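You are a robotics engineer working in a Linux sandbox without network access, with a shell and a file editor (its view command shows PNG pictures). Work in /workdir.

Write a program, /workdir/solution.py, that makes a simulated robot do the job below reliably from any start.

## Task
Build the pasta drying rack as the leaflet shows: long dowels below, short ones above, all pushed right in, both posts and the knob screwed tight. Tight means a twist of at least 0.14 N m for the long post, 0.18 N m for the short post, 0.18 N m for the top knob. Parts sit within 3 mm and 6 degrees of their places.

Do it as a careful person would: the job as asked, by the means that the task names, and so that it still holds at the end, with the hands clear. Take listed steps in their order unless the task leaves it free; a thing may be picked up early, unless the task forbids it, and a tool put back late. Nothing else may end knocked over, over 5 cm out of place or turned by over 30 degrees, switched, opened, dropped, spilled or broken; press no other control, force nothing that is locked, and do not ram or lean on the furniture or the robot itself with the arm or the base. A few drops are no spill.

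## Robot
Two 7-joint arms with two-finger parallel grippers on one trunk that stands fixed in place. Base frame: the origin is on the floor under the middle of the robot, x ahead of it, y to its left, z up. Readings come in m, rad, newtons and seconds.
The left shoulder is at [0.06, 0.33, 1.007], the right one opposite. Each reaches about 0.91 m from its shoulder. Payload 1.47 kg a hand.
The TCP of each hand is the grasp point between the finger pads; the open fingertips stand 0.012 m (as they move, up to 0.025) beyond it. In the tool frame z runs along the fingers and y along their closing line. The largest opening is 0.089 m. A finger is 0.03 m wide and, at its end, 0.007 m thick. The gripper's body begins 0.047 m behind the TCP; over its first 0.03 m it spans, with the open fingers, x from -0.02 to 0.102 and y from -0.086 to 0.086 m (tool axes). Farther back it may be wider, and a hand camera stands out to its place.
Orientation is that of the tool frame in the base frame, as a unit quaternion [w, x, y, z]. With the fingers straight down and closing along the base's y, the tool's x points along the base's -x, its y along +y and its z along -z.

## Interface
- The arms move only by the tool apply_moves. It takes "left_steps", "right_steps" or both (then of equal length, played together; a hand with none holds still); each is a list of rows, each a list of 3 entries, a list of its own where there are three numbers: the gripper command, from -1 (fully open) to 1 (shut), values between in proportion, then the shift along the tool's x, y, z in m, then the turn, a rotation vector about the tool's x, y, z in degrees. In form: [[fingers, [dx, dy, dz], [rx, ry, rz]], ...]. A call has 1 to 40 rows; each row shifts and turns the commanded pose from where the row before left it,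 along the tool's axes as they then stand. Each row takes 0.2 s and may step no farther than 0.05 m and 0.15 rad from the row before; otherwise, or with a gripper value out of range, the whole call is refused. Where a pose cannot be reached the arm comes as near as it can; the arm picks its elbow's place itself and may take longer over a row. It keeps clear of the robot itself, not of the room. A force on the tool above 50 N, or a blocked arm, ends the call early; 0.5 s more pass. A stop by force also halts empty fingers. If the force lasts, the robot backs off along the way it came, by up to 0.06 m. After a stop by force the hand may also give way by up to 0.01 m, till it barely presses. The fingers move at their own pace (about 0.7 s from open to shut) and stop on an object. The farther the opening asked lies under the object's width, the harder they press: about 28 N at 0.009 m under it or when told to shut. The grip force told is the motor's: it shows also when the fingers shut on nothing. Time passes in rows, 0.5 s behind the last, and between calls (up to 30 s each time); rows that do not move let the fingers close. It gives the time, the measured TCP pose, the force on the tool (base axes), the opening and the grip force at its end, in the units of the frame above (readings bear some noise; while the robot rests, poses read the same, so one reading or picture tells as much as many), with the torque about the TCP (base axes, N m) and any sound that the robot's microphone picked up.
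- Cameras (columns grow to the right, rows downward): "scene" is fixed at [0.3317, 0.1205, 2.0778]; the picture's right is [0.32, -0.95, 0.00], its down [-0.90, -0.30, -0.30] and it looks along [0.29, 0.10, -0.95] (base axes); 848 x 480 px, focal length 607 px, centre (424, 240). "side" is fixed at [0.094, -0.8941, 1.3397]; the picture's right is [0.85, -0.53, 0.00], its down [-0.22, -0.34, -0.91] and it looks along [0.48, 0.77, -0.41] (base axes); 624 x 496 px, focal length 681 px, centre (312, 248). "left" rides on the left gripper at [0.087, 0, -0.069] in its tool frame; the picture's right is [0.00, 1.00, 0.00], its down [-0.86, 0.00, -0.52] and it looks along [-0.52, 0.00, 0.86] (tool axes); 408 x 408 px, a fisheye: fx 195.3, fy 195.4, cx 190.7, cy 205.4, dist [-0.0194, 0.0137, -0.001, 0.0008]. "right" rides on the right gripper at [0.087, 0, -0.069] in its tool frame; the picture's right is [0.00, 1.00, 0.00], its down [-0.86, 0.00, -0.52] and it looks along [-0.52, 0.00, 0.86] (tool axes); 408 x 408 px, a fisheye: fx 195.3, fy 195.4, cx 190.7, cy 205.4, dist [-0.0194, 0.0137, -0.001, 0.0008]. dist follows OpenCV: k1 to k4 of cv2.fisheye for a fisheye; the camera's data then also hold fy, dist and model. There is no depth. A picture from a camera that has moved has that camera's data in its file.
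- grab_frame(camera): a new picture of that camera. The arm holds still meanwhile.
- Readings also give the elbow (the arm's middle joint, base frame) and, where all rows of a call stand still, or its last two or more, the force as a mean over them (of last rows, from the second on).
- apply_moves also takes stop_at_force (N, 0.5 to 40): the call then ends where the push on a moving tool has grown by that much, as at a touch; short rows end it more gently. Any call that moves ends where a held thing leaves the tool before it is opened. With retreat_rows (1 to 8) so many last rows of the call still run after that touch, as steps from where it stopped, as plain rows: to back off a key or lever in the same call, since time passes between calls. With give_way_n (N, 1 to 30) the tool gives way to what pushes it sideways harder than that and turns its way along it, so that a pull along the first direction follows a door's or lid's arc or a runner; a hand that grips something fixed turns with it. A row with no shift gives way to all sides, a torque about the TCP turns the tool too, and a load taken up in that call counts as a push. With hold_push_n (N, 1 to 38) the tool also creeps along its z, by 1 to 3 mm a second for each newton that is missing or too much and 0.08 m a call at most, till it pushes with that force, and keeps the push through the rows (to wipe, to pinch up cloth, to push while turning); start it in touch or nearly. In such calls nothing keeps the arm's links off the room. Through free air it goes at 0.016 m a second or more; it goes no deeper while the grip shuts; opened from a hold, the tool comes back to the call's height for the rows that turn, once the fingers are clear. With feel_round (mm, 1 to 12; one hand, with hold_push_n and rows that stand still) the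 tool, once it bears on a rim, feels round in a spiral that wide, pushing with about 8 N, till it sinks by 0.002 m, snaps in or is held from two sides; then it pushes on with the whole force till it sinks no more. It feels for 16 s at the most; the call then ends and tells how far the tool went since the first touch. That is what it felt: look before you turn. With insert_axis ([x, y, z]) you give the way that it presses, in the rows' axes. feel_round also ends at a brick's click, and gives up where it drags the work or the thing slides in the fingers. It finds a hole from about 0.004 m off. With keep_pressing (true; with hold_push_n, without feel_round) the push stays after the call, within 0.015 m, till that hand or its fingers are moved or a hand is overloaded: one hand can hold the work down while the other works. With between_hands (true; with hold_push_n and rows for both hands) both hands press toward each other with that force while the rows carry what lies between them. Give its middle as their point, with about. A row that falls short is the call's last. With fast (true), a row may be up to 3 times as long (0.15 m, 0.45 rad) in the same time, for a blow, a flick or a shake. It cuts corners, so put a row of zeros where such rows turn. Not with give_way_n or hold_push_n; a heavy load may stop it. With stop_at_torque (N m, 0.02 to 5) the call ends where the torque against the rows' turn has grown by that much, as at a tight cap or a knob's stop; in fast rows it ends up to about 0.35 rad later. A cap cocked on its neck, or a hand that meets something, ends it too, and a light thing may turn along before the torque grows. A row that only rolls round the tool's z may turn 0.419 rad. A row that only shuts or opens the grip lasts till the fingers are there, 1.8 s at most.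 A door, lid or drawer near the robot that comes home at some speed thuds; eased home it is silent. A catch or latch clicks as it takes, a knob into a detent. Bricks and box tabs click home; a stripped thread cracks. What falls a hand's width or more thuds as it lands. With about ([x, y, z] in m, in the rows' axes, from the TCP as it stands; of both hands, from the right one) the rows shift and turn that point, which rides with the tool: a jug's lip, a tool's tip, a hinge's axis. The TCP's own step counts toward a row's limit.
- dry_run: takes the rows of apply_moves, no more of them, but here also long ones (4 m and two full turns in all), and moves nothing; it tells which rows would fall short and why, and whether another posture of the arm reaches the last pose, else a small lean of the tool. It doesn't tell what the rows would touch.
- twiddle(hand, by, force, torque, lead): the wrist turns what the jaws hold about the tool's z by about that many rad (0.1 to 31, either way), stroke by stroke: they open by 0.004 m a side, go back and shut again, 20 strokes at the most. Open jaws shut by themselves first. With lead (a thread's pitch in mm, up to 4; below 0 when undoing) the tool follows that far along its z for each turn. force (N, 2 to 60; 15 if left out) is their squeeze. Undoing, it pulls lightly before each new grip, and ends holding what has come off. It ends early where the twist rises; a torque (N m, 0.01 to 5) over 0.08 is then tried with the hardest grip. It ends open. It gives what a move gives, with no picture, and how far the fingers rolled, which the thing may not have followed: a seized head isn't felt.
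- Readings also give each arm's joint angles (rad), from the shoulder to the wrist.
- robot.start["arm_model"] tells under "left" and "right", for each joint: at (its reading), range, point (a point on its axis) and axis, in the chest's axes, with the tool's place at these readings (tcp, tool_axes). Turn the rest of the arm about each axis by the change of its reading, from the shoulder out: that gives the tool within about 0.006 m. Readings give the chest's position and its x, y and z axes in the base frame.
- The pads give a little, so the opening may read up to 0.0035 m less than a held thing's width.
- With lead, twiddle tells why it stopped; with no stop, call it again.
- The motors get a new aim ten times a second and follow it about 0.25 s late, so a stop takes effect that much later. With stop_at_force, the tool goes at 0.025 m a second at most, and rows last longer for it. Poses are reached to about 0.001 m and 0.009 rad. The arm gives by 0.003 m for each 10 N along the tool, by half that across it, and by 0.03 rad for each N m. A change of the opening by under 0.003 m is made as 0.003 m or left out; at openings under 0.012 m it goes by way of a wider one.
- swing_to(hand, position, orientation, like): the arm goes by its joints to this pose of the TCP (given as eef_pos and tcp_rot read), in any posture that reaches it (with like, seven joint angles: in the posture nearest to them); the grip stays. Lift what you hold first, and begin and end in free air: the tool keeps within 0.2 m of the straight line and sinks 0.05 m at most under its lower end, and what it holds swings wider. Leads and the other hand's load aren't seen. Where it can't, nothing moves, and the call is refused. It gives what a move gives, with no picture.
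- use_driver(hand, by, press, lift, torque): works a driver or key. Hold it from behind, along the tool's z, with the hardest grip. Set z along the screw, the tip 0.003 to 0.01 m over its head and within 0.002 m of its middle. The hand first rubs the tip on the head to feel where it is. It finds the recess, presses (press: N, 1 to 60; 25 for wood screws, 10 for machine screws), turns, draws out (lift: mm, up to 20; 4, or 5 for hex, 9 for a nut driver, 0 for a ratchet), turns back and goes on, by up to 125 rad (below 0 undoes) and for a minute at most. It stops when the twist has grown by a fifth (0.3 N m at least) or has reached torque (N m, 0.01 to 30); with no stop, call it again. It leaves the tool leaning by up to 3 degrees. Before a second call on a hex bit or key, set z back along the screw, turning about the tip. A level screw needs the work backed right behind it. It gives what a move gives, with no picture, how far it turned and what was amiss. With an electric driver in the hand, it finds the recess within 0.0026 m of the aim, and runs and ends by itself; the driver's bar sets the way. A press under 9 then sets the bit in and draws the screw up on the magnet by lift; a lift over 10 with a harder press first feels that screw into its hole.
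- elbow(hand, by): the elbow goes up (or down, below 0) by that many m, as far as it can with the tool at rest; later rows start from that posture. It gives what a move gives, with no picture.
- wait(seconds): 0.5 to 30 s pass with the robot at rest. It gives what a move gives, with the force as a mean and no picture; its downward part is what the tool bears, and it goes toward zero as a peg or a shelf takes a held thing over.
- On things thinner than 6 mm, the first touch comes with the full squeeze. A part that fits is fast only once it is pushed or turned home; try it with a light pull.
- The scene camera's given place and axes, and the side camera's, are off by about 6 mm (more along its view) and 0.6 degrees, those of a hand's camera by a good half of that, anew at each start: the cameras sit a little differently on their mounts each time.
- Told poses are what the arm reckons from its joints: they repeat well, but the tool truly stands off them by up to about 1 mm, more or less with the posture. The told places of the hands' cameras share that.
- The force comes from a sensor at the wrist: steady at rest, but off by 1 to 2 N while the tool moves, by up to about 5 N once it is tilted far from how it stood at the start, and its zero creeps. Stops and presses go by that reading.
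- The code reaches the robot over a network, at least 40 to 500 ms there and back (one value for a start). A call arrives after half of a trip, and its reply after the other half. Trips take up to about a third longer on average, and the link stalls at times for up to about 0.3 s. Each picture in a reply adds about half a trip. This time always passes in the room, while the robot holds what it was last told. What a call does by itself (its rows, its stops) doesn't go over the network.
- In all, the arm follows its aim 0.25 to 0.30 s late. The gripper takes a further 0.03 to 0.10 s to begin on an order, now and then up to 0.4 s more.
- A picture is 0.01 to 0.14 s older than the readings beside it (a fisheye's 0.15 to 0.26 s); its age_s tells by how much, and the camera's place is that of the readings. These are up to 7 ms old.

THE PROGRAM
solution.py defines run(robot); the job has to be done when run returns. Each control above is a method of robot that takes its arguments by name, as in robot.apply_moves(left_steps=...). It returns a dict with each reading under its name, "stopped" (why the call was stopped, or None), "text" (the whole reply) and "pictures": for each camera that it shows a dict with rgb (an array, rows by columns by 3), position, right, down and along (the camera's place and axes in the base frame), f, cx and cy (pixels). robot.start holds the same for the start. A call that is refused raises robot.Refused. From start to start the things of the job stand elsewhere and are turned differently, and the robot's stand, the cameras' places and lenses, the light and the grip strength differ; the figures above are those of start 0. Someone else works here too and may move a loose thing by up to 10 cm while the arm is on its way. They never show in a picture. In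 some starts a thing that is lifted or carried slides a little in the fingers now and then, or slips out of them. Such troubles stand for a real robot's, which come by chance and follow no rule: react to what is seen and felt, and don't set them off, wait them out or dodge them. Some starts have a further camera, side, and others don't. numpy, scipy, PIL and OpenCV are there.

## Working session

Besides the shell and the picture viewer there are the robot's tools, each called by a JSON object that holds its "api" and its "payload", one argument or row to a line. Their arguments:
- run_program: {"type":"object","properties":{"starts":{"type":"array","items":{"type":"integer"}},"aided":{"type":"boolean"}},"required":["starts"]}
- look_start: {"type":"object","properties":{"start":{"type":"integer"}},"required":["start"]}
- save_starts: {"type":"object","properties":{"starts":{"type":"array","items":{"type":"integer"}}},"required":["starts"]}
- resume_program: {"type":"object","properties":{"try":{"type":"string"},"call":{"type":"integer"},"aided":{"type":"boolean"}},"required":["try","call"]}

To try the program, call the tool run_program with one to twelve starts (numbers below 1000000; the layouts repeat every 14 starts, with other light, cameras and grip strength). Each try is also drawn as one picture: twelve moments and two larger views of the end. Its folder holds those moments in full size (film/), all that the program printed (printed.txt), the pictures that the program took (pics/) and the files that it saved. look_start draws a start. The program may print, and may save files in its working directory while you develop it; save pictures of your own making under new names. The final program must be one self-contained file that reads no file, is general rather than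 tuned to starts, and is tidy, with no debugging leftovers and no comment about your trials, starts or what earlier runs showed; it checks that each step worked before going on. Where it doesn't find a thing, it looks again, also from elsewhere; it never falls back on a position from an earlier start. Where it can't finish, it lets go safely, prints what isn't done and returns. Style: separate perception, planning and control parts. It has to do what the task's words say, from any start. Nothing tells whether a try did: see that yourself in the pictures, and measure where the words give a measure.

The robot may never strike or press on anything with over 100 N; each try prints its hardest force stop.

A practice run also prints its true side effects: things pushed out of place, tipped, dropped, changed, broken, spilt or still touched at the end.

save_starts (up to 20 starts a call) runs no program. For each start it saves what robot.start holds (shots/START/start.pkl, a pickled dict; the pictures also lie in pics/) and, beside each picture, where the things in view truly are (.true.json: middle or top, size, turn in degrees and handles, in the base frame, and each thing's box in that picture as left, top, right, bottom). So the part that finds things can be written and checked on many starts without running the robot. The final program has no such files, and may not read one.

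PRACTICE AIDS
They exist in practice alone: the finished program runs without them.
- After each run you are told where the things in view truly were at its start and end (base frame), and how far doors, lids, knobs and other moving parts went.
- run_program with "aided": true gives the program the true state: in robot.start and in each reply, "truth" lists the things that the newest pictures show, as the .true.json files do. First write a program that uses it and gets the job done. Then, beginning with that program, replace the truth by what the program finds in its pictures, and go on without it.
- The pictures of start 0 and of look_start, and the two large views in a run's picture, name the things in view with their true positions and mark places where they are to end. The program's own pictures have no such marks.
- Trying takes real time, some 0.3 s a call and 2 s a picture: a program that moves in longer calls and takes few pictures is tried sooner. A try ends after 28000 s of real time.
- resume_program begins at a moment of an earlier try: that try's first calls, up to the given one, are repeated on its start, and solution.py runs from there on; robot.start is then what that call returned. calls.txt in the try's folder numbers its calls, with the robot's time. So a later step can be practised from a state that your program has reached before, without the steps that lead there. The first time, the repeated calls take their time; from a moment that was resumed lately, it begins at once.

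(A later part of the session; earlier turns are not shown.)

```bash
cd /workdir; ls; ls dev dev/src; wc -l dev/src/*; ls runs | tail -8
```

```text
dev
pics
runs
shots
solution.py
start0
view
dev:
base.py
e1.py
e10.py
e11.py
e12.py
e13.py
e14.py
e15.py
e16.py
e17.py
e2.py
e3.py
e4.py
e5.py
e6.py
e7.py
e8.py
e9.py
ed.py
hook.py
kin.py
lg.sh
mk.py
mkx.sh
mont.py
mount0.pkl
mount24.pkl
pr.sh
src
t1.py
t10.py
t11.py
t12.py
t13.py
t14.py
t15.py
t16.py
t17.py
t18.py
t19.py
t2.py
t20.py
t21.py
t22.py
t23.py
t3.py
t4.py
t5.py
t6.py
t7.py
t8.py
t9.py
t_col.py
t_ik.py
t_kin.py
t_reach.py
t_sw.py
tl.py
x_common.py
xb.py

dev/src:
00_head.py
10_parts.py
20_percep.py
30_plan.py
40_control.py
50_job.py
   52 dev/src/00_head.py
  198 dev/src/10_parts.py
  501 dev/src/20_percep.py
  134 dev/src/30_plan.py
  229 dev/src/40_control.py
  560 dev/src/50_job.py
 1674 total
036_start3
040_start1
041_start18
041_start3
041_start33
041_start41
041_start52
041_start70
```

```bash
cd /workdir; cat dev/src/00_head.py dev/src/10_parts.py dev/src/30_plan.py
```

```text
"""Builds the pasta drying rack.

The foot is drawn within reach of both arms. Each tier is then a post screwed onto the stack, a hub slid onto
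the post and four dowels pushed into the hub while the other hand holds it. The knob closes the stack.
"""
import copy

import cv2
import numpy as np
from scipy.linalg import block_diag
from scipy.spatial.transform import Rotation

UP = np.array([0.0, 0.0, 1.0])


class Trouble(Exception):
    """A step did not work."""


def unit(vectors):
    return vectors / (np.linalg.norm(vectors, axis=-1, keepdims=True) + 1e-12)


def turn(axis, degrees):
    return Rotation.from_euler(axis, degrees, degrees=True).as_matrix()


def rotation_vector(matrix):
    return Rotation.from_matrix(matrix).as_rotvec()


def rotation_matrix(vector):
    return cv2.Rodrigues(np.asarray(vector, float))[0]


def bearing(degrees):
    """The level unit vector that points at this angle from the base's x axis."""
    return np.array([np.cos(np.radians(degrees)), np.sin(np.radians(degrees)), 0.0])


def angle_of(vector):
    return float(np.degrees(np.arctan2(vector[1], vector[0])))


def wrap(degrees, period=360.0):
    return (degrees + period / 2) % period - period / 2


def at_height(point, z):
    return np.array([point[0], point[1], z])


# ---------------------------------------------------------------- the parts (m)

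class Kind:
    """A turned part. Its profile lists (height, radius) round the convex piece by which it is seen."""

    def __init__(self, name, wood, profile, top, grip, opening,
                 shaded=-1.0, in_tray=0.005, rests=0.0, turns=0, torque=0.0):
        self.name, self.wood = name, wood
        self.profile = np.array(profile, float)
        self.radius = self.profile[:, 1].max()
        self.length = np.ptp(self.profile[:, 0])
        self.middle = (self.profile[0, 0] + self.profile[-1, 0]) / 2
        self.lies = self.profile[0, 0] < 0
        self.top = top              # its far end, with tenon and stud, from its origin
        self.grip = grip            # where the pads take it, from its origin
        self.opening = opening      # of the fingers that go round it
        self.shaded = shaded        # below this height its outline is lost in its own shadow
        self.in_tray = in_tray      # its origin over the table, as it is laid out
        self.rests = rests          # how far it stands over its seat before it is screwed down
        self.turns = turns          # how many turns that takes
        self.torque = torque        # the twist that makes it tight (N m)


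def rod(low, high, radius, bevel):
    return [(low, 0), (low, radius - bevel), (low + bevel, radius),
            (high - bevel, radius), (high, radius - bevel), (high, 0)]


FOOT = Kind('foot', 'dark', [(0, 0), (0, 0.081), (0.004, 0.0852), (0.0113, 0.0852), (0.013, 0.083), (0.022, 0.025),
                             (0.022, 0)], top=0.034, grip=0.028, opening=0.025, shaded=0.01, in_tray=0.0)
HUB = Kind('hub', 'dark', rod(0, 0.026, 0.029, 0.002), top=0.026, grip=0.013, opening=0.072)
LONG_POST = Kind('long post', 'light', rod(0, 0.105, 0.014, 0.0003), top=0.143, grip=0.0735, opening=0.06,
                 rests=0.004, turns=3, torque=0.14)
SHORT_POST = Kind('short post', 'light', rod(0, 0.062, 0.014, 0.0003), top=0.1, grip=0.035, opening=0.06,
                  rests=0.004, turns=3, torque=0.18)
KNOB = Kind('top knob', 'light', [(0.016, 0), (0.016, 0.014), (0.019, 0.0167), (0.0305, 0.0167), (0.034, 0.012),
                                  (0.036, 0.004), (0.036, 0)], top=0.036, grip=0.024, opening=0.06,
            shaded=0.02, rests=0.007, turns=6, torque=0.18)
LONG_DOWEL = Kind('long dowel', 'light', rod(-0.0775, 0.0775, 0.005, 0.001), top=0.0775, grip=0.0, opening=0.028,
                  in_tray=0.021)
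SHORT_DOWEL = Kind('short dowel', 'light', rod(-0.0575, 0.0575, 0.005, 0.001), top=0.0575, grip=0.0, opening=0.028,
                   in_tray=0.021)
KIT = {FOOT: 1, HUB: 2, LONG_POST: 1, SHORT_POST: 1, KNOB: 1, LONG_DOWEL: 4, SHORT_DOWEL: 4}

TABLE_GUESS = 0.74      # the hand cameras measure the true height
TOUCH_HEIGHT = 0.0502   # of the TCP over the table, when the pitched fingers touch the foot beside its stud
HOLE_RADIUS = 0.0053
HOLE_DEPTH = 0.0185
FIT_LENGTH = 0.012      # the inner stretch of a hole, in which a dowel sits tight
STAGGER = 45.0          # degrees between the dowels of the two tiers
KNOB_DRAG = 2.5         # degrees by which the knob takes the hub along as it gets tight

PAD = np.array([-0.006, 0.0, 0.0145])           # the middle of the shut pads, in the tool frame
FINGERTIP = np.array([0.0, 0.0, 0.0235])        # the middle of their ends


def gripper_boxes(opening):
    """The gripper as boxes in the tool frame, each given by a grid of points: the body, then the fingers."""
    half = opening / 2
    boxes = [((-0.04, 0.034), (-0.055, 0.055), (-0.13, -0.05))]
    for side in (-1, 1):
        boxes += [((-0.015, 0.015), (side * half, side * (half + 0.009)), (-0.02, 0.026 - 1.6 * opening ** 2)),
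                  ((-0.017, 0.017), (side * (half + 0.004), side * (half + 0.022)), (-0.047, -0.004)),
                  ((-0.017, 0.017), (side * (half + 0.004), side * (half + 0.045)), (-0.06, -0.03))]
    return [np.stack(np.meshgrid(*(np.linspace(*span, 4) for span in box)), -1).reshape(-1, 3) for box in boxes]


class Thing:
    """A part at a place, with the direction of its axis."""

    def __init__(self, kind, place, axis=UP):
        self.kind, self.place, self.axis = kind, np.array(place, float), np.array(axis, float)
        self.support = 0.0      # the share of its outline that the last pictures bore out

    def copy(self):
        return Thing(self.kind, self.place, self.axis)

    def into(self, place, axes):
        """The same thing, given in the frame of a pose."""
        return Thing(self.kind, (self.place - place) @ axes, self.axis @ axes)

    def out_of(self, place, axes):
        return Thing(self.kind, place + axes @ self.place, axes @ self.axis)

    @property
    def centre(self):
        return self.place + self.axis * self.kind.middle

    @property
    def lying(self):
        return abs(self.axis[2]) < 0.7

    def distance(self, points):
        """How far points lie from the cylinder that holds the whole part."""
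        offset = points - self.place
        along = offset @ self.axis
        across = np.linalg.norm(offset - along[..., None] * self.axis, axis=-1)
        beyond = np.maximum(along - self.kind.top, min(self.kind.profile[0, 0], 0) - along)
        return np.hypot(np.maximum(beyond, 0), np.maximum(across - self.kind.radius, 0))

    def outline(self, eye, spacing=0.005):
        """Points on the silhouette as seen from the eye, and the outward directions across it."""
        heights, radii = self.kind.profile.T
        rise, spread = np.diff(heights), np.diff(radii)
        length = np.hypot(rise, spread)
        face_up, face_out = -spread / length, rise / length
        height = (eye - self.place) @ self.axis
        toward = eye - self.place - height * self.axis + 1e-6
        distance = np.linalg.norm(toward)
        toward /= distance
        aside = np.cross(self.axis, toward)

        count = int(np.clip(2 * np.pi * self.kind.radius / spacing * 2, 16, 64))
        round_ = (np.arange(count) + 0.5) * 2 * np.pi / count
        facing = (face_up * (height - heights[:-1]) - face_out * radii[:-1])[:, None] \
            + (face_out * distance)[:, None] * np.cos(round_) > 0
        face, step = np.nonzero(facing[:-1] != facing[1:])
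        h, r, angle = heights[face + 1], radii[face + 1], round_[step]
        up, out = face_up[face] + face_up[face + 1], face_out[face] + face_out[face + 1]
        on_ring = np.ones(len(h), bool)
        for i in np.nonzero((rise > 0.01) & (np.abs(spread) < 1e-6) & (radii[:-1] < distance))[0]:
            along = np.linspace(heights[i], heights[i + 1], int(rise[i] / spacing / 1.5) + 3)[1:-1]
            for side in (-1, 1):
                ones = np.ones(len(along))
                h, r = np.r_[h, along], np.r_[r, ones * radii[i]]
                angle = np.r_[angle, ones * side * np.arccos(radii[i] / distance)]
                up, out, on_ring = np.r_[up, 0 * ones], np.r_[out, ones], np.r_[on_ring, ones < 0]

        radial = np.outer(np.cos(angle), toward) + np.outer(np.sin(angle), aside)
        points = self.place + np.outer(h, self.axis) + r[:, None] * radial
        tangents = np.where(on_ring[:, None], np.cross(self.axis, radial), self.axis)
        across = unit(np.cross(tangents, points - eye))
        outward = np.outer(up, self.axis) + out[:, None] * radial
        return points, across * np.sign(np.sum(across * outward, axis=1))[:, None]


class Tier:
    """A hub on the rack, the directions of its dowels, and the side (1 is left) from which they go in."""

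    def __init__(self, dowel, side, height):
        self.dowel, self.side, self.height = dowel, side, height
        self.spokes = []
        self.home = HUB.radius - HOLE_DEPTH + dowel.length / 2    # from the axis to the middle of a dowel

    def turn(self, degrees):
        self.spokes = [angle + degrees for angle in self.spokes]

    def handiest(self):
        """The direction of the dowel that its hand reaches best."""
        return min(self.spokes, key=lambda angle: abs(wrap(angle - 128 * self.side)))


class Rack:
    """What has been built so far. It stands loose, so its place is measured anew at every step."""

    def __init__(self, foot):
        self.place = foot.place.copy()
        self.stack = [(FOOT, 0.0)]      # each part's kind, and the height of its origin over the table
        self.tiers = []

    def at(self, z):
        return at_height(self.place, z)

    @property
    def parts(self):
        return [Thing(kind, self.place + UP * height) for kind, height in self.stack]

    @property
    def things(self):
        return self.parts + [self.spoke(tier, angle) for tier in self.tiers for angle in tier.spokes]

    @property
    def top(self):
        return max(part.place[2] + part.kind.top for part in self.parts)

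    def rest_for(self, kind):
        """The height at which a new part comes to rest, before it is screwed down."""
        last = self.parts[-1]
        return last.place[2] + last.kind.length + kind.rests

    def add(self, kind):
        self.stack.append((kind, self.rest_for(kind) - self.place[2]))

    def screwed_down(self):
        kind, height = self.stack.pop()
        self.stack.append((kind, height - kind.rests))

    def hub(self, tier):
        return Thing(HUB, self.at(tier.height - HUB.middle))

    def sticks_out(self, dowel):
        """How far a dowel of the uppermost tier is from home."""
        return np.linalg.norm((dowel.place - self.place)[:2]) - self.tiers[-1].home

    def spoke(self, tier, angle):
        return Thing(tier.dowel, self.at(tier.height) + bearing(angle) * tier.home, bearing(angle))


# ---------------------------------------------------------------- planning

WORK_X = 0.595      # the rack is built this far ahead, where a hand can also point straight down at it
PITCH = 45.0
HOLDER_ANGLE = 55   # degrees between a dowel's hole and the heading of the hand that holds the hub
WRIST_RANGE = 155   # degrees to either side, for screwing


def tool_axes(heading, pitch=PITCH):
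    """Tool axes with the fingers tipped by pitch from straight down toward the heading, camera uppermost."""
    return turn('z', heading) @ turn('y', -pitch) @ np.diag([1.0, -1.0, -1.0])


def pose_at(point, heading, pitch=PITCH):
    """The pose that has the middle of the pads at a point."""
    axes = tool_axes(heading, pitch)
    return point - axes @ PAD, axes


def hub_pose(centre, heading):
    """The pose that holds a hub a little above its middle, so that the fingers pass between its dowels."""
    return pose_at(centre + 0.002 * bearing(heading) + 0.004 * UP, heading)


def sways(direction, length):
    """Offsets for the far end of a dowel that jams: none at first, then further and further to all sides."""
    ways = (UP, -UP, bearing(direction + 90), bearing(direction - 90))
    return [0 * UP] + [length * np.radians(degrees) * way for degrees in (1.5, 3.0) for way in ways]


def pitch_for(held):
    """The pitch at which a held dowel lies level, or any other held part stands upright."""
    x, _, z = held.axis
    return np.degrees(np.arctan2(z, x) if held.kind.lies else np.arctan2(x, -z))


def clearance(place, axes, opening, obstacles):
    """How near the gripper comes to the obstacles on its way straight down to a pose."""
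    camera = np.array([[x, y, -0.07] for x in (0.06, 0.1) for y in (-0.03, 0.03)])
    points = place + np.concatenate(gripper_boxes(opening) + [camera]) @ axes.T
    points = points + np.arange(0, 0.2, 0.02)[:, None, None] * UP
    return min([obstacle.distance(points).min() for obstacle in obstacles], default=1.0)


def grasp_heading(chain, part, obstacles, bias=0.0):
    """The heading from which an arm takes a loose part best, or None if it cannot."""
    outward = angle_of(part.place - chain.shoulder)
    if part.lying:
        headings = [outward + wrap(angle_of(part.axis) - outward, 180)]
    else:
        headings = outward + np.arange(-45.0, 46.0, 15.0)
    point = part.place + part.axis * part.kind.grip

    def merit(heading):
        room = clearance(*pose_at(point, heading), part.kind.opening, obstacles)
        return min(room, 0.03) - 1e-4 * abs(heading - outward - bias)

    for heading in sorted(headings, key=merit, reverse=True):
        if all(chain.posture(*pose_at(point + UP * rise, heading)) is not None for rise in (0, 0.14)):
            return heading
    return None


def survey_poses(hub, side):
    """Poses over a hub in its tray, from which a hand camera sees the parts from many sides."""
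    over = np.array([WORK_X - 0.02, hub.place[1] - side * 0.05, hub.place[2] + 0.22])
    poses = [(over, tool_axes(heading, 0)) for heading in (-100, 100, 0)]
    for offset, heading in (((0.06, 0.07 * side, 0), -55 * side), ((0.04, -0.07 * side, 0), 15 * side),
                            ((0.14, 0, 0.02), -15 * side)):
        poses.append((over + offset, tool_axes(heading)))
    return poses


class Chain:
    """Kinematics of one arm, and routes for it in joint space."""
    REST = np.array([0.0, 0.3, 0.0, 1.6, 0.0, 0.6, 0.0])
    STIFF = np.array([0.6, 0.5, 0.8, 0.1, 0.7, 0.2, 0.15])
    LONGEST_LEG = 1.1

    def __init__(self, start, side):
        model = start['arm_model'][side]
        axes, chest = np.array(start['chest axes']).T, np.array(start['chest position'])
        self.zero, self.limits = np.array(model['at']), np.array(model['range'])
        self.points = np.array(model['point']) @ axes.T + chest
        self.axes = np.array(model['axis']) @ axes.T
        self.axes /= np.linalg.norm(self.axes, axis=1)[:, None]
        self.tcp = axes @ np.array(model['tcp']) + chest
        self.tool = Rotation.from_matrix(axes @ np.array(model['tool_axes']).T).as_matrix()
        self.shoulder = self.points[1]

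    def forward(self, joints):
        """The TCP, the tool axes, and a point and a direction of every joint."""
        frame, shift, points, axes = np.eye(3), np.zeros(3), [], []
        for point, axis, angle in zip(self.points, self.axes, joints - self.zero):
            points.append(frame @ point + shift)
            axes.append(frame @ axis)
            step = rotation_matrix(axis * angle)
            shift = shift + frame @ (point - step @ point)
            frame = frame @ step
        return frame @ self.tcp + shift, frame @ self.tool, np.array(points), np.array(axes)

    def solve(self, place, axes, seed, rest=None):
        """Joints for a pose, leaning toward rest, and the distance by which they miss it."""
        joints = np.array(seed, float)
        rest = joints.copy() if rest is None else rest
        for left in range(70, 0, -1):
            tcp, tool, points, joint_axes = self.forward(joints)
            error = np.r_[place - tcp, 0.3 * rotation_vector(axes @ tool.T)]
            jacobian = np.vstack([np.cross(joint_axes, tcp - points).T, 0.3 * joint_axes.T])
            step = jacobian.T @ np.linalg.solve(jacobian @ jacobian.T + 1e-4 * np.eye(6), error)
            if left > 12:
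                swivel = np.linalg.svd(jacobian)[2][-1]
                step += 0.4 * swivel * (swivel @ (self.STIFF * (rest - joints)))
            step *= min(1.0, 0.3 / (np.abs(step).max() + 1e-9))
            joints = np.clip(joints + step, self.limits[:, 0] + 0.03, self.limits[:, 1] - 0.03)
        return joints, float(np.linalg.norm(error))

    def posture(self, place, axes):
        """The usual posture for a pose, or None if the pose is out of reach."""
        joints, miss = self.solve(place, axes, self.REST, self.REST)
        return joints if miss < 0.001 else None

    def route(self, first, last, splits=4):
        """Postures from first to last, in legs that are short and keep near the straight line."""
        begin, end = self.forward(first)[0], self.forward(last)[0]
        middle = (first + last) / 2
        place, axes = self.forward(middle)[:2]
        straight = np.linalg.norm(place - (begin + end) / 2) < 0.04 and place[2] > min(begin[2], end[2]) - 0.015
        if splits == 0 or (straight and np.abs(last - first).max() < self.LONGEST_LEG):
            return [last]
        middle = self.solve((begin + end) / 2, axes, middle)[0]
        return self.route(first, middle, splits - 1) + self.route(middle, last, splits - 1)
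```

```bash
cd /workdir; cat dev/src/40_control.py
```

```text
# ---------------------------------------------------------------- control

def only_lost_touch(stopped):
    """Whether a call ended only because something left a hand's fingers. The grip is checked by its width."""
    return stopped is not None and 'left the tool' in stopped


class Body:
    """The robot with its newest readings."""

    def __init__(self, robot):
        self.robot = robot
        self.readings = robot.start
        self.hands = {side: Hand(self, side) for side in ('left', 'right')}

    def call(self, control, **arguments):
        """Tells why the call ended early, if it did."""
        reply = getattr(self.robot, control)(**arguments)
        if 'left_eef_pos' in reply:
            self.readings = reply
        return reply['stopped'] or ('out of reach' if 'out of reach' in reply['text'] else None)

    def picture(self, camera):
        """Pictures lag behind the readings, so the arms come to rest first."""
        self.call('wait', seconds=0.5)
        return self.robot.grab_frame(camera=camera)['pictures'][camera]

    def step_both(self, aims):
        """Takes both hands to their aims together, given as {hand: (place, axes)}. Tells why they were stopped."""
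        count = max(len(hand.line_to(*aim)) for hand, aim in aims.items())
        rows = {hand.side + '_steps': hand.rows_between([hand.aim] + hand.line_to(*aim, count=count))
                for hand, aim in aims.items()}
        stopped = self.call('apply_moves', **rows)
        for hand, aim in aims.items():
            hand.aim = hand.pose if stopped else aim
        return stopped


class Hand:
    """One arm with its gripper. It keeps track of the commanded pose, from which all rows start."""
    WIDEST = 0.089

    def __init__(self, body, side):
        self.body, self.side = body, side
        self.sign = 1 if side == 'left' else -1
        self.chain = Chain(body.robot.start, side)
        self.aim = self.pose
        self.anchor = None  # the pose in which the fingers last shut
        self.tare = np.zeros(3)     # what the force sensor last read in free air
        self.held = None    # the loose part between the pads, in the tool frame
        self.fingers = 1.0 if self.reading('finger_force') > 5 else self.command_for(self.width)

    def reading(self, name):
        return np.array(self.body.readings[f'{self.side}_{name}'], float)

    @property
    def pose(self):
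        w, x, y, z = self.reading('tcp_rot')
        return self.reading('eef_pos'), Rotation.from_quat([x, y, z, w]).as_matrix()

    @property
    def place(self):
        return self.reading('eef_pos')

    @property
    def width(self):
        return float(self.reading('grip_width'))

    @property
    def joints(self):
        return self.reading('joint angles')

    @property
    def wrist(self):
        """The last joint's angle in degrees, counted in the sense in which a screw goes in."""
        return np.degrees(self.joints[6]) * np.sign(self.chain.axes[6] @ self.chain.tool[:, 2])

    @property
    def force(self):
        return self.reading('contact_force') - self.tare

    @property
    def torque(self):
        return self.reading('ft_torque')

    @property
    def load(self):
        return self.held.out_of(*self.pose)

    def grips(self, width):
        return self.fingers > 0.99 and -0.004 < self.width - width < 0.002

    def command_for(self, opening):
        return float(np.clip(1 - 2 * opening / self.WIDEST, -1, 1))

    def rows_between(self, poses):
        rows = []
        for (place, axes), (next_place, next_axes) in zip(poses, poses[1:]):
            rows.append([self.fingers, (axes.T @ (next_place - place)).tolist(),
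                         np.degrees(rotation_vector(axes.T @ next_axes)).tolist()])
        return rows

    def line_to(self, place, axes, step=0.04, count=None):
        begin, begin_axes = self.aim
        vector = rotation_vector(begin_axes.T @ axes)
        count = count or int(max(np.linalg.norm(place - begin) / step, np.linalg.norm(vector) / 0.13)) + 1
        return [(begin + (place - begin) * t, begin_axes @ rotation_matrix(vector * t))
                for t in np.linspace(0, 1, count + 1)[1:]]

    def follow(self, poses, **options):
        """Goes through the poses, one row each. Tells why it was stopped, if it was."""
        for first in range(0, len(poses), 40):
            part = poses[first:first + 40]
            rows = self.rows_between([self.aim] + part)
            stopped = self.body.call('apply_moves', **{self.side + '_steps': rows}, **options)
            self.aim = self.pose if stopped else part[-1]
            if stopped:
                return stopped
        return None

    def move(self, place, axes=None, step=0.04, **options):
        axes = self.aim[1] if axes is None else axes
        stopped = self.follow(self.line_to(place, axes, step), **options)
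        return self.follow(self.line_to(place, axes, step), **options) if only_lost_touch(stopped) else stopped

    def shift(self, offset, **options):
        return self.move(self.aim[0] + offset, **options)

    def roll(self, degrees, sink=0.0, **options):
        """Turns about the tool's z, and sinks along it early in the turn."""
        (place, axes), count = self.aim, int(abs(degrees) / 20) + 1
        return self.follow([(place + axes[:, 2] * sink * min(1, 3 * i / count), axes @ turn('z', degrees * i / count))
                            for i in range(1, count + 1)], **options)

    def corrected(self, place, axes, gain=1.0):
        """The aim that makes up for the way in which the arm stands off the pose."""
        now, now_axes = self.pose
        lag = rotation_matrix(0.7 * gain * rotation_vector(axes @ now_axes.T))
        return self.aim[0] + gain * (place - now), lag @ self.aim[1]

    def settle(self, place, axes, point=PAD):
        """Goes to a pose in free air, so that a point that rides with the tool is as exact as the arm can have it."""
        self.move(place, axes)
        for _ in range(2):
            if np.linalg.norm(self.place - place + (self.pose[1] - axes) @ point) > 0.0005:
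                self.move(*self.corrected(place, axes, 0.8))
        if np.linalg.norm(self.place - place) > 0.003:
            raise Trouble(f'the {self.side} arm does not get to {np.round(place, 3)}')
        self.tare = self.reading('contact_force')

    def rest(self, rows=1):
        self.follow([self.aim] * rows)

    def open(self, opening):
        self.fingers = self.command_for(opening)
        self.rest()

    def close(self):
        self.fingers = 1.0
        self.rest()
        self.anchor = self.pose

    def swing(self, joints, splits=2):
        """One leg of a route. If the robot refuses it, it goes in halves, and at last in a straight line."""
        aim = self.chain.forward(joints)[:2]
        x, y, z, w = Rotation.from_matrix(aim[1]).as_quat()
        try:
            stopped = self.body.call('swing_to', hand=self.side, position=aim[0].tolist(),
                                     orientation=[w, x, y, z], like=joints.tolist())
        except self.body.robot.Refused:
            if splits == 0:
                return self.move(*aim)
            return self.swing((self.joints + joints) / 2, splits - 1) or self.swing(joints, splits - 1)
        self.aim = self.pose if stopped else aim
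        return stopped

    def travel(self, place, axes, opening=None):
        """Goes by the joints to the usual posture for a pose."""
        posture = self.chain.posture(place, axes)
        if posture is None:
            raise Trouble(f'{np.round(place, 3)} is out of reach of the {self.side} arm')
        for joints in self.chain.route(self.joints, posture):
            stopped = self.swing(joints)
            if only_lost_touch(stopped):
                stopped = self.swing(joints)
            if stopped:
                raise Trouble(f'the {self.side} arm was stopped on its way: {stopped}')
        if opening is not None and abs(opening - self.width) > 0.003:
            self.open(opening)


class Squeeze:
    """Two hands close in on each other in short steps. The holder stays at its anchor, though both arms give;
    the other hand keeps in line with a pose. Notes the way gone and the force after each step."""

    def __init__(self, hand, holder, place, axes, out):
        """out points from the holder to the other hand."""
        self.hand, self.holder, self.axes, self.out = hand, holder, axes, out
        self.begin = place + out * ((self.reached - place) @ out)
        self.way, self.force = [0.0], [0.0]

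    @property
    def reached(self):
        """Where the hand would be if the holder were right at its anchor."""
        return self.hand.place + self.holder.anchor[0] - self.holder.place

    def step(self, push, offset=0.0):
        """One step toward a push in N. Tells whether another may follow."""
        hand, holder, (anchor, anchor_axes) = self.hand, self.holder, self.holder.anchor
        stride = np.clip(0.0006 * (push - self.force[-1]), -0.002, 0.004)
        stopped = hand.body.step_both({
            hand: hand.corrected(self.begin - self.out * (self.way[-1] + stride) + offset, self.axes),
            holder: holder.corrected(anchor + self.out * stride, anchor_axes)})
        self.way.append((self.begin - self.reached) @ self.out)
        self.force.append(hand.force @ self.out)
        return len(self.way) < 45 and (not stopped or only_lost_touch(stopped))

    def till_stalled(self, push, offset):
        """Goes on till the whole push makes no more way. Tells whether it got that far."""
        while self.step(push, offset):
            if self.force[-1] > push - 3 and self.way[-1] - self.way[-2] < 0.0006:
                return True
        return False

    def ease_off(self):
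        hand, holder, end = self.hand, self.holder, self.begin - self.out * self.way[-1]
        hand.body.step_both({hand: (end, self.axes), holder: holder.anchor})
        end = end + self.out * ((self.reached - end) @ self.out)
        hand.body.step_both({hand: hand.corrected(end, self.axes, 0.8), holder: holder.corrected(*holder.anchor, 0.8)})
```

```bash
cd /workdir; sed -n 1,300p dev/src/50_job.py
```

```text
# ---------------------------------------------------------------- the job

class Job:
    """The steps of the leaflet. Each raises Trouble if it does not work, and may then be tried again."""

    def __init__(self, robot):
        self.body = Body(robot)
        self.eyes = Eyes(self.body)
        self.hands = {hand.sign: hand for hand in self.body.hands.values()}
        self.loose = []
        self.rack = None
        self.spot = None
        self.tries = 0

    def steps(self):
        steps = [('find the parts', self.take_stock), ('draw the foot near', self.draw_foot)]
        for post, dowel in ((LONG_POST, LONG_DOWEL), (SHORT_POST, SHORT_DOWEL)):
            steps += [(f'set the {post.name} on', self.mount, post), (f'screw the {post.name} tight', self.tighten),
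                      (f'slide a hub onto the {post.name}', self.mount, HUB, dowel),
                      ('turn a hole of that hub to the side', self.aim_hub)]
            for number in range(1, 5):
                steps += [(f'push {dowel.name} {number} in', self.fit_dowel, number), ('turn the hub on', self.turn_on)]
        return steps + [('stagger the tiers', self.stagger), ('set the top knob on', self.mount, KNOB),
                        ('screw the top knob tight', self.tighten), ('take the hands away', self.stand_back)]

    # -- getting about

    @property
    def cruise(self):
        """A height for the TCP at which the fingers pass over all loose parts and dowels."""
        dowels = [tier.height + 0.055 for tier in self.rack.tiers] if self.rack else []
        return max([self.eyes.table + 0.2] + dowels)

    def rise(self, hand, z=0.0):
        z = max(z, self.cruise)
        if hand.aim[0][2] < z - 0.005:
            hand.move(at_height(hand.aim[0], z))

    def park(self, hand):
        place = np.array([0.36, hand.sign * 0.48, self.eyes.table + 0.34])
        if np.linalg.norm(hand.place - place) > 0.01:
            hand.travel(place, tool_axes(0, 20))

    def withdraw(self, hand):
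        """Lets go of what is fixed and gets out of the way. A loose part is kept, and stays over the table."""
        hand.move(*hand.pose)
        if hand.held is None and hand.fingers > 0.99:
            hand.open(hand.width + 0.02)
        near_rack = self.rack and np.linalg.norm((hand.place - self.rack.place)[:2]) < 0.12
        below = hand.place[2] - hand.load.place[2] if hand.held else 0.0
        self.rise(hand, self.rack.top + below + 0.05 if near_rack else 0.0)
        if hand.held is None:
            self.park(hand)

    def stand_back(self):
        for hand in self.hands.values():
            self.withdraw(hand)

    def side_of(self, part):
        return 1 if part.place[1] > self.spot[1] else -1

    # -- finding

    def take_stock(self):
        """The scene camera shows where to look; each hand's camera then looks at one tray from many sides."""
        eyes = self.eyes
        self.stand_back()
        scene = eyes.look('scene')
        eyes.find_table(scene)
        feet, hubs = eyes.as_laid_out(scene, FOOT), eyes.as_laid_out(scene, HUB)[:2]
        if not feet or len(hubs) < 2:
            raise Trouble('the foot and the hubs are not in view')
        heights, shifts, seen = [], [], []
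        for side, hub in zip((-1, 1), sorted(hubs, key=lambda each: each.place[1])):
            hand, views = self.hands[side], []
            for pose in survey_poses(hub, side):
                hand.travel(*pose, opening=0.004)
                views.append(eyes.look(hand.side))
            self.park(hand)
            parts, table = eyes.calibrate(hand.side, views, feet[0], hub)
            heights.append(table)
            shifts += [part.place - guess.place for part in parts for guess in (feet[0], hub) if guess.kind is part.kind]
            seen += parts
        eyes.table = np.mean(heights)
        eyes.mounts['scene'][:3] += at_height(np.median(shifts, axis=0), 0) @ scene.told_axes
        self.rack = Rack(eyes.as_laid_out(scene, FOOT)[0])
        self.spot = eyes.work_spot(scene, self.rack.parts[0])
        self.loose = [part for part in seen if part.kind is not FOOT]
        for kind in (LONG_DOWEL, SHORT_DOWEL):
            self.loose += eyes.as_laid_out(scene, kind)[:KIT[kind]]

    def find_again(self, kind):
        self.stand_back()
        scene = self.eyes.look('scene').without(self.rack.things)
        self.loose += self.eyes.as_laid_out(scene, kind)[:1]

    def whereabouts(self, kind, side):
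        """A loose part of a kind; of several, the nearest to the rack on the given side."""
        if not any(part.kind is kind for part in self.loose):
            self.find_again(kind)
        parts = [part for part in self.loose if part.kind is kind]
        if not parts:
            raise Trouble(f'no {kind.name} is to be seen')
        return min(parts, key=lambda part: np.linalg.norm(part.place - self.spot - [0, 0.1 * side, 0]))

    def watch_rack(self, hand, by_stud=False):
        view = self.eyes.look(hand.side)
        self.rack.place = self.eyes.rack_place(view, self.rack, by_stud)
        return view

    # -- the foot

    def draw_foot(self):
        """Takes the foot by its stud and slides it over the table to the work spot."""
        rack, hand = self.rack, self.hands[1 if self.spot[1] > 0 else -1]
        heading = -15 * hand.sign
        stud = rack.place[2] + FOOT.grip
        for over in (0.17, 0.04):
            for _ in range(3):
                before = rack.at(stud + over)
                if over > 0.1:
                    hand.travel(*pose_at(before - 0.03 * bearing(heading), heading), opening=FOOT.opening)
                else:
                    hand.move(*pose_at(before, heading))
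                self.watch_rack(hand)
                if np.linalg.norm(rack.at(before[2]) - before) < 0.015:
                    break
        place, axes = pose_at(rack.at(stud), heading)
        hand.settle(place + UP * 0.016, axes)
        if hand.move(place - UP * 0.004, step=0.003, stop_at_force=3) is None:
            raise Trouble('the fingers do not touch the foot')
        rise = hand.place[2] - TOUCH_HEIGHT - self.eyes.table
        hand.settle(at_height(place, hand.place[2] + 0.002), axes)
        hand.close()
        if not hand.grips(0.008):
            raise Trouble('the fingers have missed the stud')
        if abs(rise) < 0.005:
            self.eyes.set_table(self.eyes.table + rise)
            rack.place[2] = self.eyes.table
            for part in self.loose:
                part.place[2] = self.eyes.table + part.kind.in_tray
        drag = at_height(self.spot - rack.place, 0)
        place = hand.place + drag
        hand.move(place, step=0.015)
        hand.move(*hand.corrected(place, axes))
        hand.move(*hand.pose)
        rack.place += drag
        hand.open(FOOT.opening)
        self.rise(hand)
        self.watch_rack(hand)
        if np.linalg.norm((rack.place - self.spot)[:2]) > 0.015:
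            raise Trouble('the foot has not come along')

    # -- picking up

    def fetch(self, kind, side=0):
        """Picks up a part of a kind, unless a hand has one. Looks at it on the way down, as it may be moved."""
        for hand in self.hands.values():
            if hand.held is not None and hand.grips(2 * kind.radius):
                return hand
            hand.held = None
        part = self.whereabouts(kind, side)
        self.loose.remove(part)
        hand = self.hands[side if kind.lies else self.side_of(part)]
        self.park(self.hands[-hand.sign])
        for _ in range(4):
            heading = grasp_heading(hand.chain, part, self.loose + self.rack.things, bias=(0, 15, -15)[self.tries % 3])
            if heading is None:
                raise Trouble(f'the {kind.name} is out of reach')
            top = part.place[2] + (0 if part.lying else kind.top)
            place, axes = pose_at(part.place + part.axis * kind.grip, heading)
            hover = max(self.cruise, top + 0.09)
            self.rise(hand)
            hand.travel(at_height(place, hover), axes, kind.opening)
            part, moved = self.spy(hand, part)
            if moved > 0.04:
                continue
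            if part.lying:
                heading += wrap(angle_of(part.axis) - heading, 180)
            place, axes = pose_at(part.place + part.axis * kind.grip, heading)
            hand.move(at_height(place, top + 0.055), axes)
            part, moved = self.spy(hand, part)
            if moved < 0.01:
                break
        else:
            raise Trouble(f'the {kind.name} does not stay in one place')
        self.loose = [other for other in self.loose if other.kind is not kind or separation(other, part) > 0.02]
        if part.lying:
            heading += wrap(angle_of(part.axis) - heading, 180)
        place, axes = pose_at(part.place + part.axis * kind.grip, heading)
        hand.move(at_height(place, top + 0.045), axes)
        if hand.move(place, step=0.005, stop_at_force=8):
            raise Trouble(f'the fingers have met something beside the {kind.name}')
        hand.settle(place, axes)
        if part.axis @ bearing(heading) < 0 and kind.lies:
            part.axis = -part.axis
        held = part.into(*hand.pose)
        hand.close()
        if not hand.grips(2 * kind.radius):
            raise Trouble(f'the fingers have missed the {kind.name}')
        hand.held = Thing(kind, held.place * [1, 0, 1], unit(held.axis * [1, 0, 1]))
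        hand.shift(UP * 0.03, step=0.015)
        self.rise(hand, hover)
        self.check_grip(hand)
        return hand

    def spy(self, hand, guess):
        """Looks for a loose part. Gives it, and how far it is from the guess."""
        view = self.eyes.look(hand.side).without(self.rack.things)
        part = self.eyes.track(view, guess)
        if part is None:
            raise Trouble(f'the {guess.kind.name} is not where it was')
        return part, np.linalg.norm(part.centre - guess.centre)

    @staticmethod
    def check_grip(hand):
        kind = hand.held.kind
        if not hand.grips(2 * kind.radius):
            hand.held = None
            raise Trouble(f'the {kind.name} has slipped out of the fingers')

    def check_load(self, hand):
        """Looks at the held part and the rack: from above, and from the side with the other hand's camera.
        The second view is moved so that it shows the rack in the same place. Gives the first view."""
        rack, other = self.rack, self.hands[-hand.sign]
        self.check_grip(hand)
        by_stud = not hand.held.kind.lies
        middle, aside = (hand.load.centre + rack.at(rack.top)) / 2, hand.pose[1][:, 1]
        self.rise(other)
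        other.travel(at_height(middle, hand.place[2] + 0.01) - 0.15 * aside * np.sign(aside[0]),
                     tool_axes(40 * hand.sign, 40))
        views = [self.watch_rack(hand, by_stud), self.eyes.look(other.side)]
        views[1].told_place += rack.place - self.eyes.rack_place(views[1], rack, by_stud)
        self.check_grip(hand)
        alike = [thing for thing in rack.things if thing.kind.lies and hand.held.kind.wood == 'light']
        hand.held = self.eyes.measure_load([view.without(alike) for view in views], hand).into(*hand.pose)
        return views[0]

    # -- posts, hubs and the knob

    def mount(self, kind, dowel=None):
        """Sets a part onto the top of the stack. A hub is for the given kind of dowels."""
        rack = self.rack
        side = self.side_of(self.whereabouts(dowel, 0)) if dowel else 0
        hand = self.fetch(kind, side)
        heading = -40 * hand.sign
        rest = rack.rest_for(kind)

        def holding_at(z, offset=0.0):
            axes = tool_axes(heading, pitch_for(hand.held))
            return rack.at(z) + offset - axes @ hand.held.place, axes

        hand.travel(*holding_at(rack.top + 0.04, -(0.05 + kind.radius) * bearing(heading)))
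        self.check_load(hand)
        if hand.move(*holding_at(rack.top + 0.025), stop_at_force=6):
            raise Trouble(f'the {kind.name} has touched the rack')
        for offset in [0.0] + [0.0025 * bearing(heading + angle) for angle in (0, 180, 60, 240, 120, 300)]:
            hand.settle(*holding_at(rack.top + 0.005, offset), hand.held.place)
            self.check_grip(hand)
            touched = hand.shift(UP * (rest - rack.top - 0.015), step=0.004, stop_at_force=9) or hand.force[2] > 3
            gap = hand.load.place[2] - rest
            if gap < (rack.top - rest) / 2:
                break
            hand.move(hand.place + UP * 0.005)
        else:
            raise Trouble(f'the {kind.name} does not go on')
        if not touched:
            raise Trouble(f'the {kind.name} finds nothing to rest on')
        hand.move(*hand.pose)
        hand.open(kind.opening + 0.003)
        hand.held = None
        hand.shift(0.03 * UP - 0.05 * bearing(heading))
        self.rise(hand, rest + kind.top + 0.05)
        part = Thing(kind, rack.at(rest))
        fit([part], [self.eyes.look(self.hands[-hand.sign].side)], [doubt((0.002, 0.002, 0.004))])
        if part.support < 0.5:
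            raise Trouble(f'the {kind.name} has not stayed on the rack')
        rack.add(kind)
        if dowel:
            rack.tiers.append(Tier(dowel, side, rest + HUB.middle))

    def tighten(self):
        """Screws the uppermost part down, pressing on it so that the loose foot does not turn along."""
        rack, hand = self.rack, self.hands[1 if self.spot[1] > 0 else -1]
        part = rack.parts[-1]
        kind, z = part.kind, part.place[2] + min(part.kind.profile[-1, 0], part.kind.top - 0.002)
        self.park(self.hands[-hand.sign])
        over = rack.top + 0.032
        hand.travel(rack.at(over), tool_axes(0, 0), kind.opening - 0.008)
        self.watch_rack(hand)
        hand.move(rack.at(over))
        press = -0.01 * UP - 0.003 * bearing(angle_of(rack.place - hand.chain.shoulder))
        turned = 0.0
        for _ in range(kind.turns + 5):
            hand.roll(-WRIST_RANGE - hand.wrist)
            hand.settle(rack.at(z - kind.rests * min(turned / 360 / kind.turns, 1)), hand.aim[1])
            free = hand.torque[2]
            hand.close()
```

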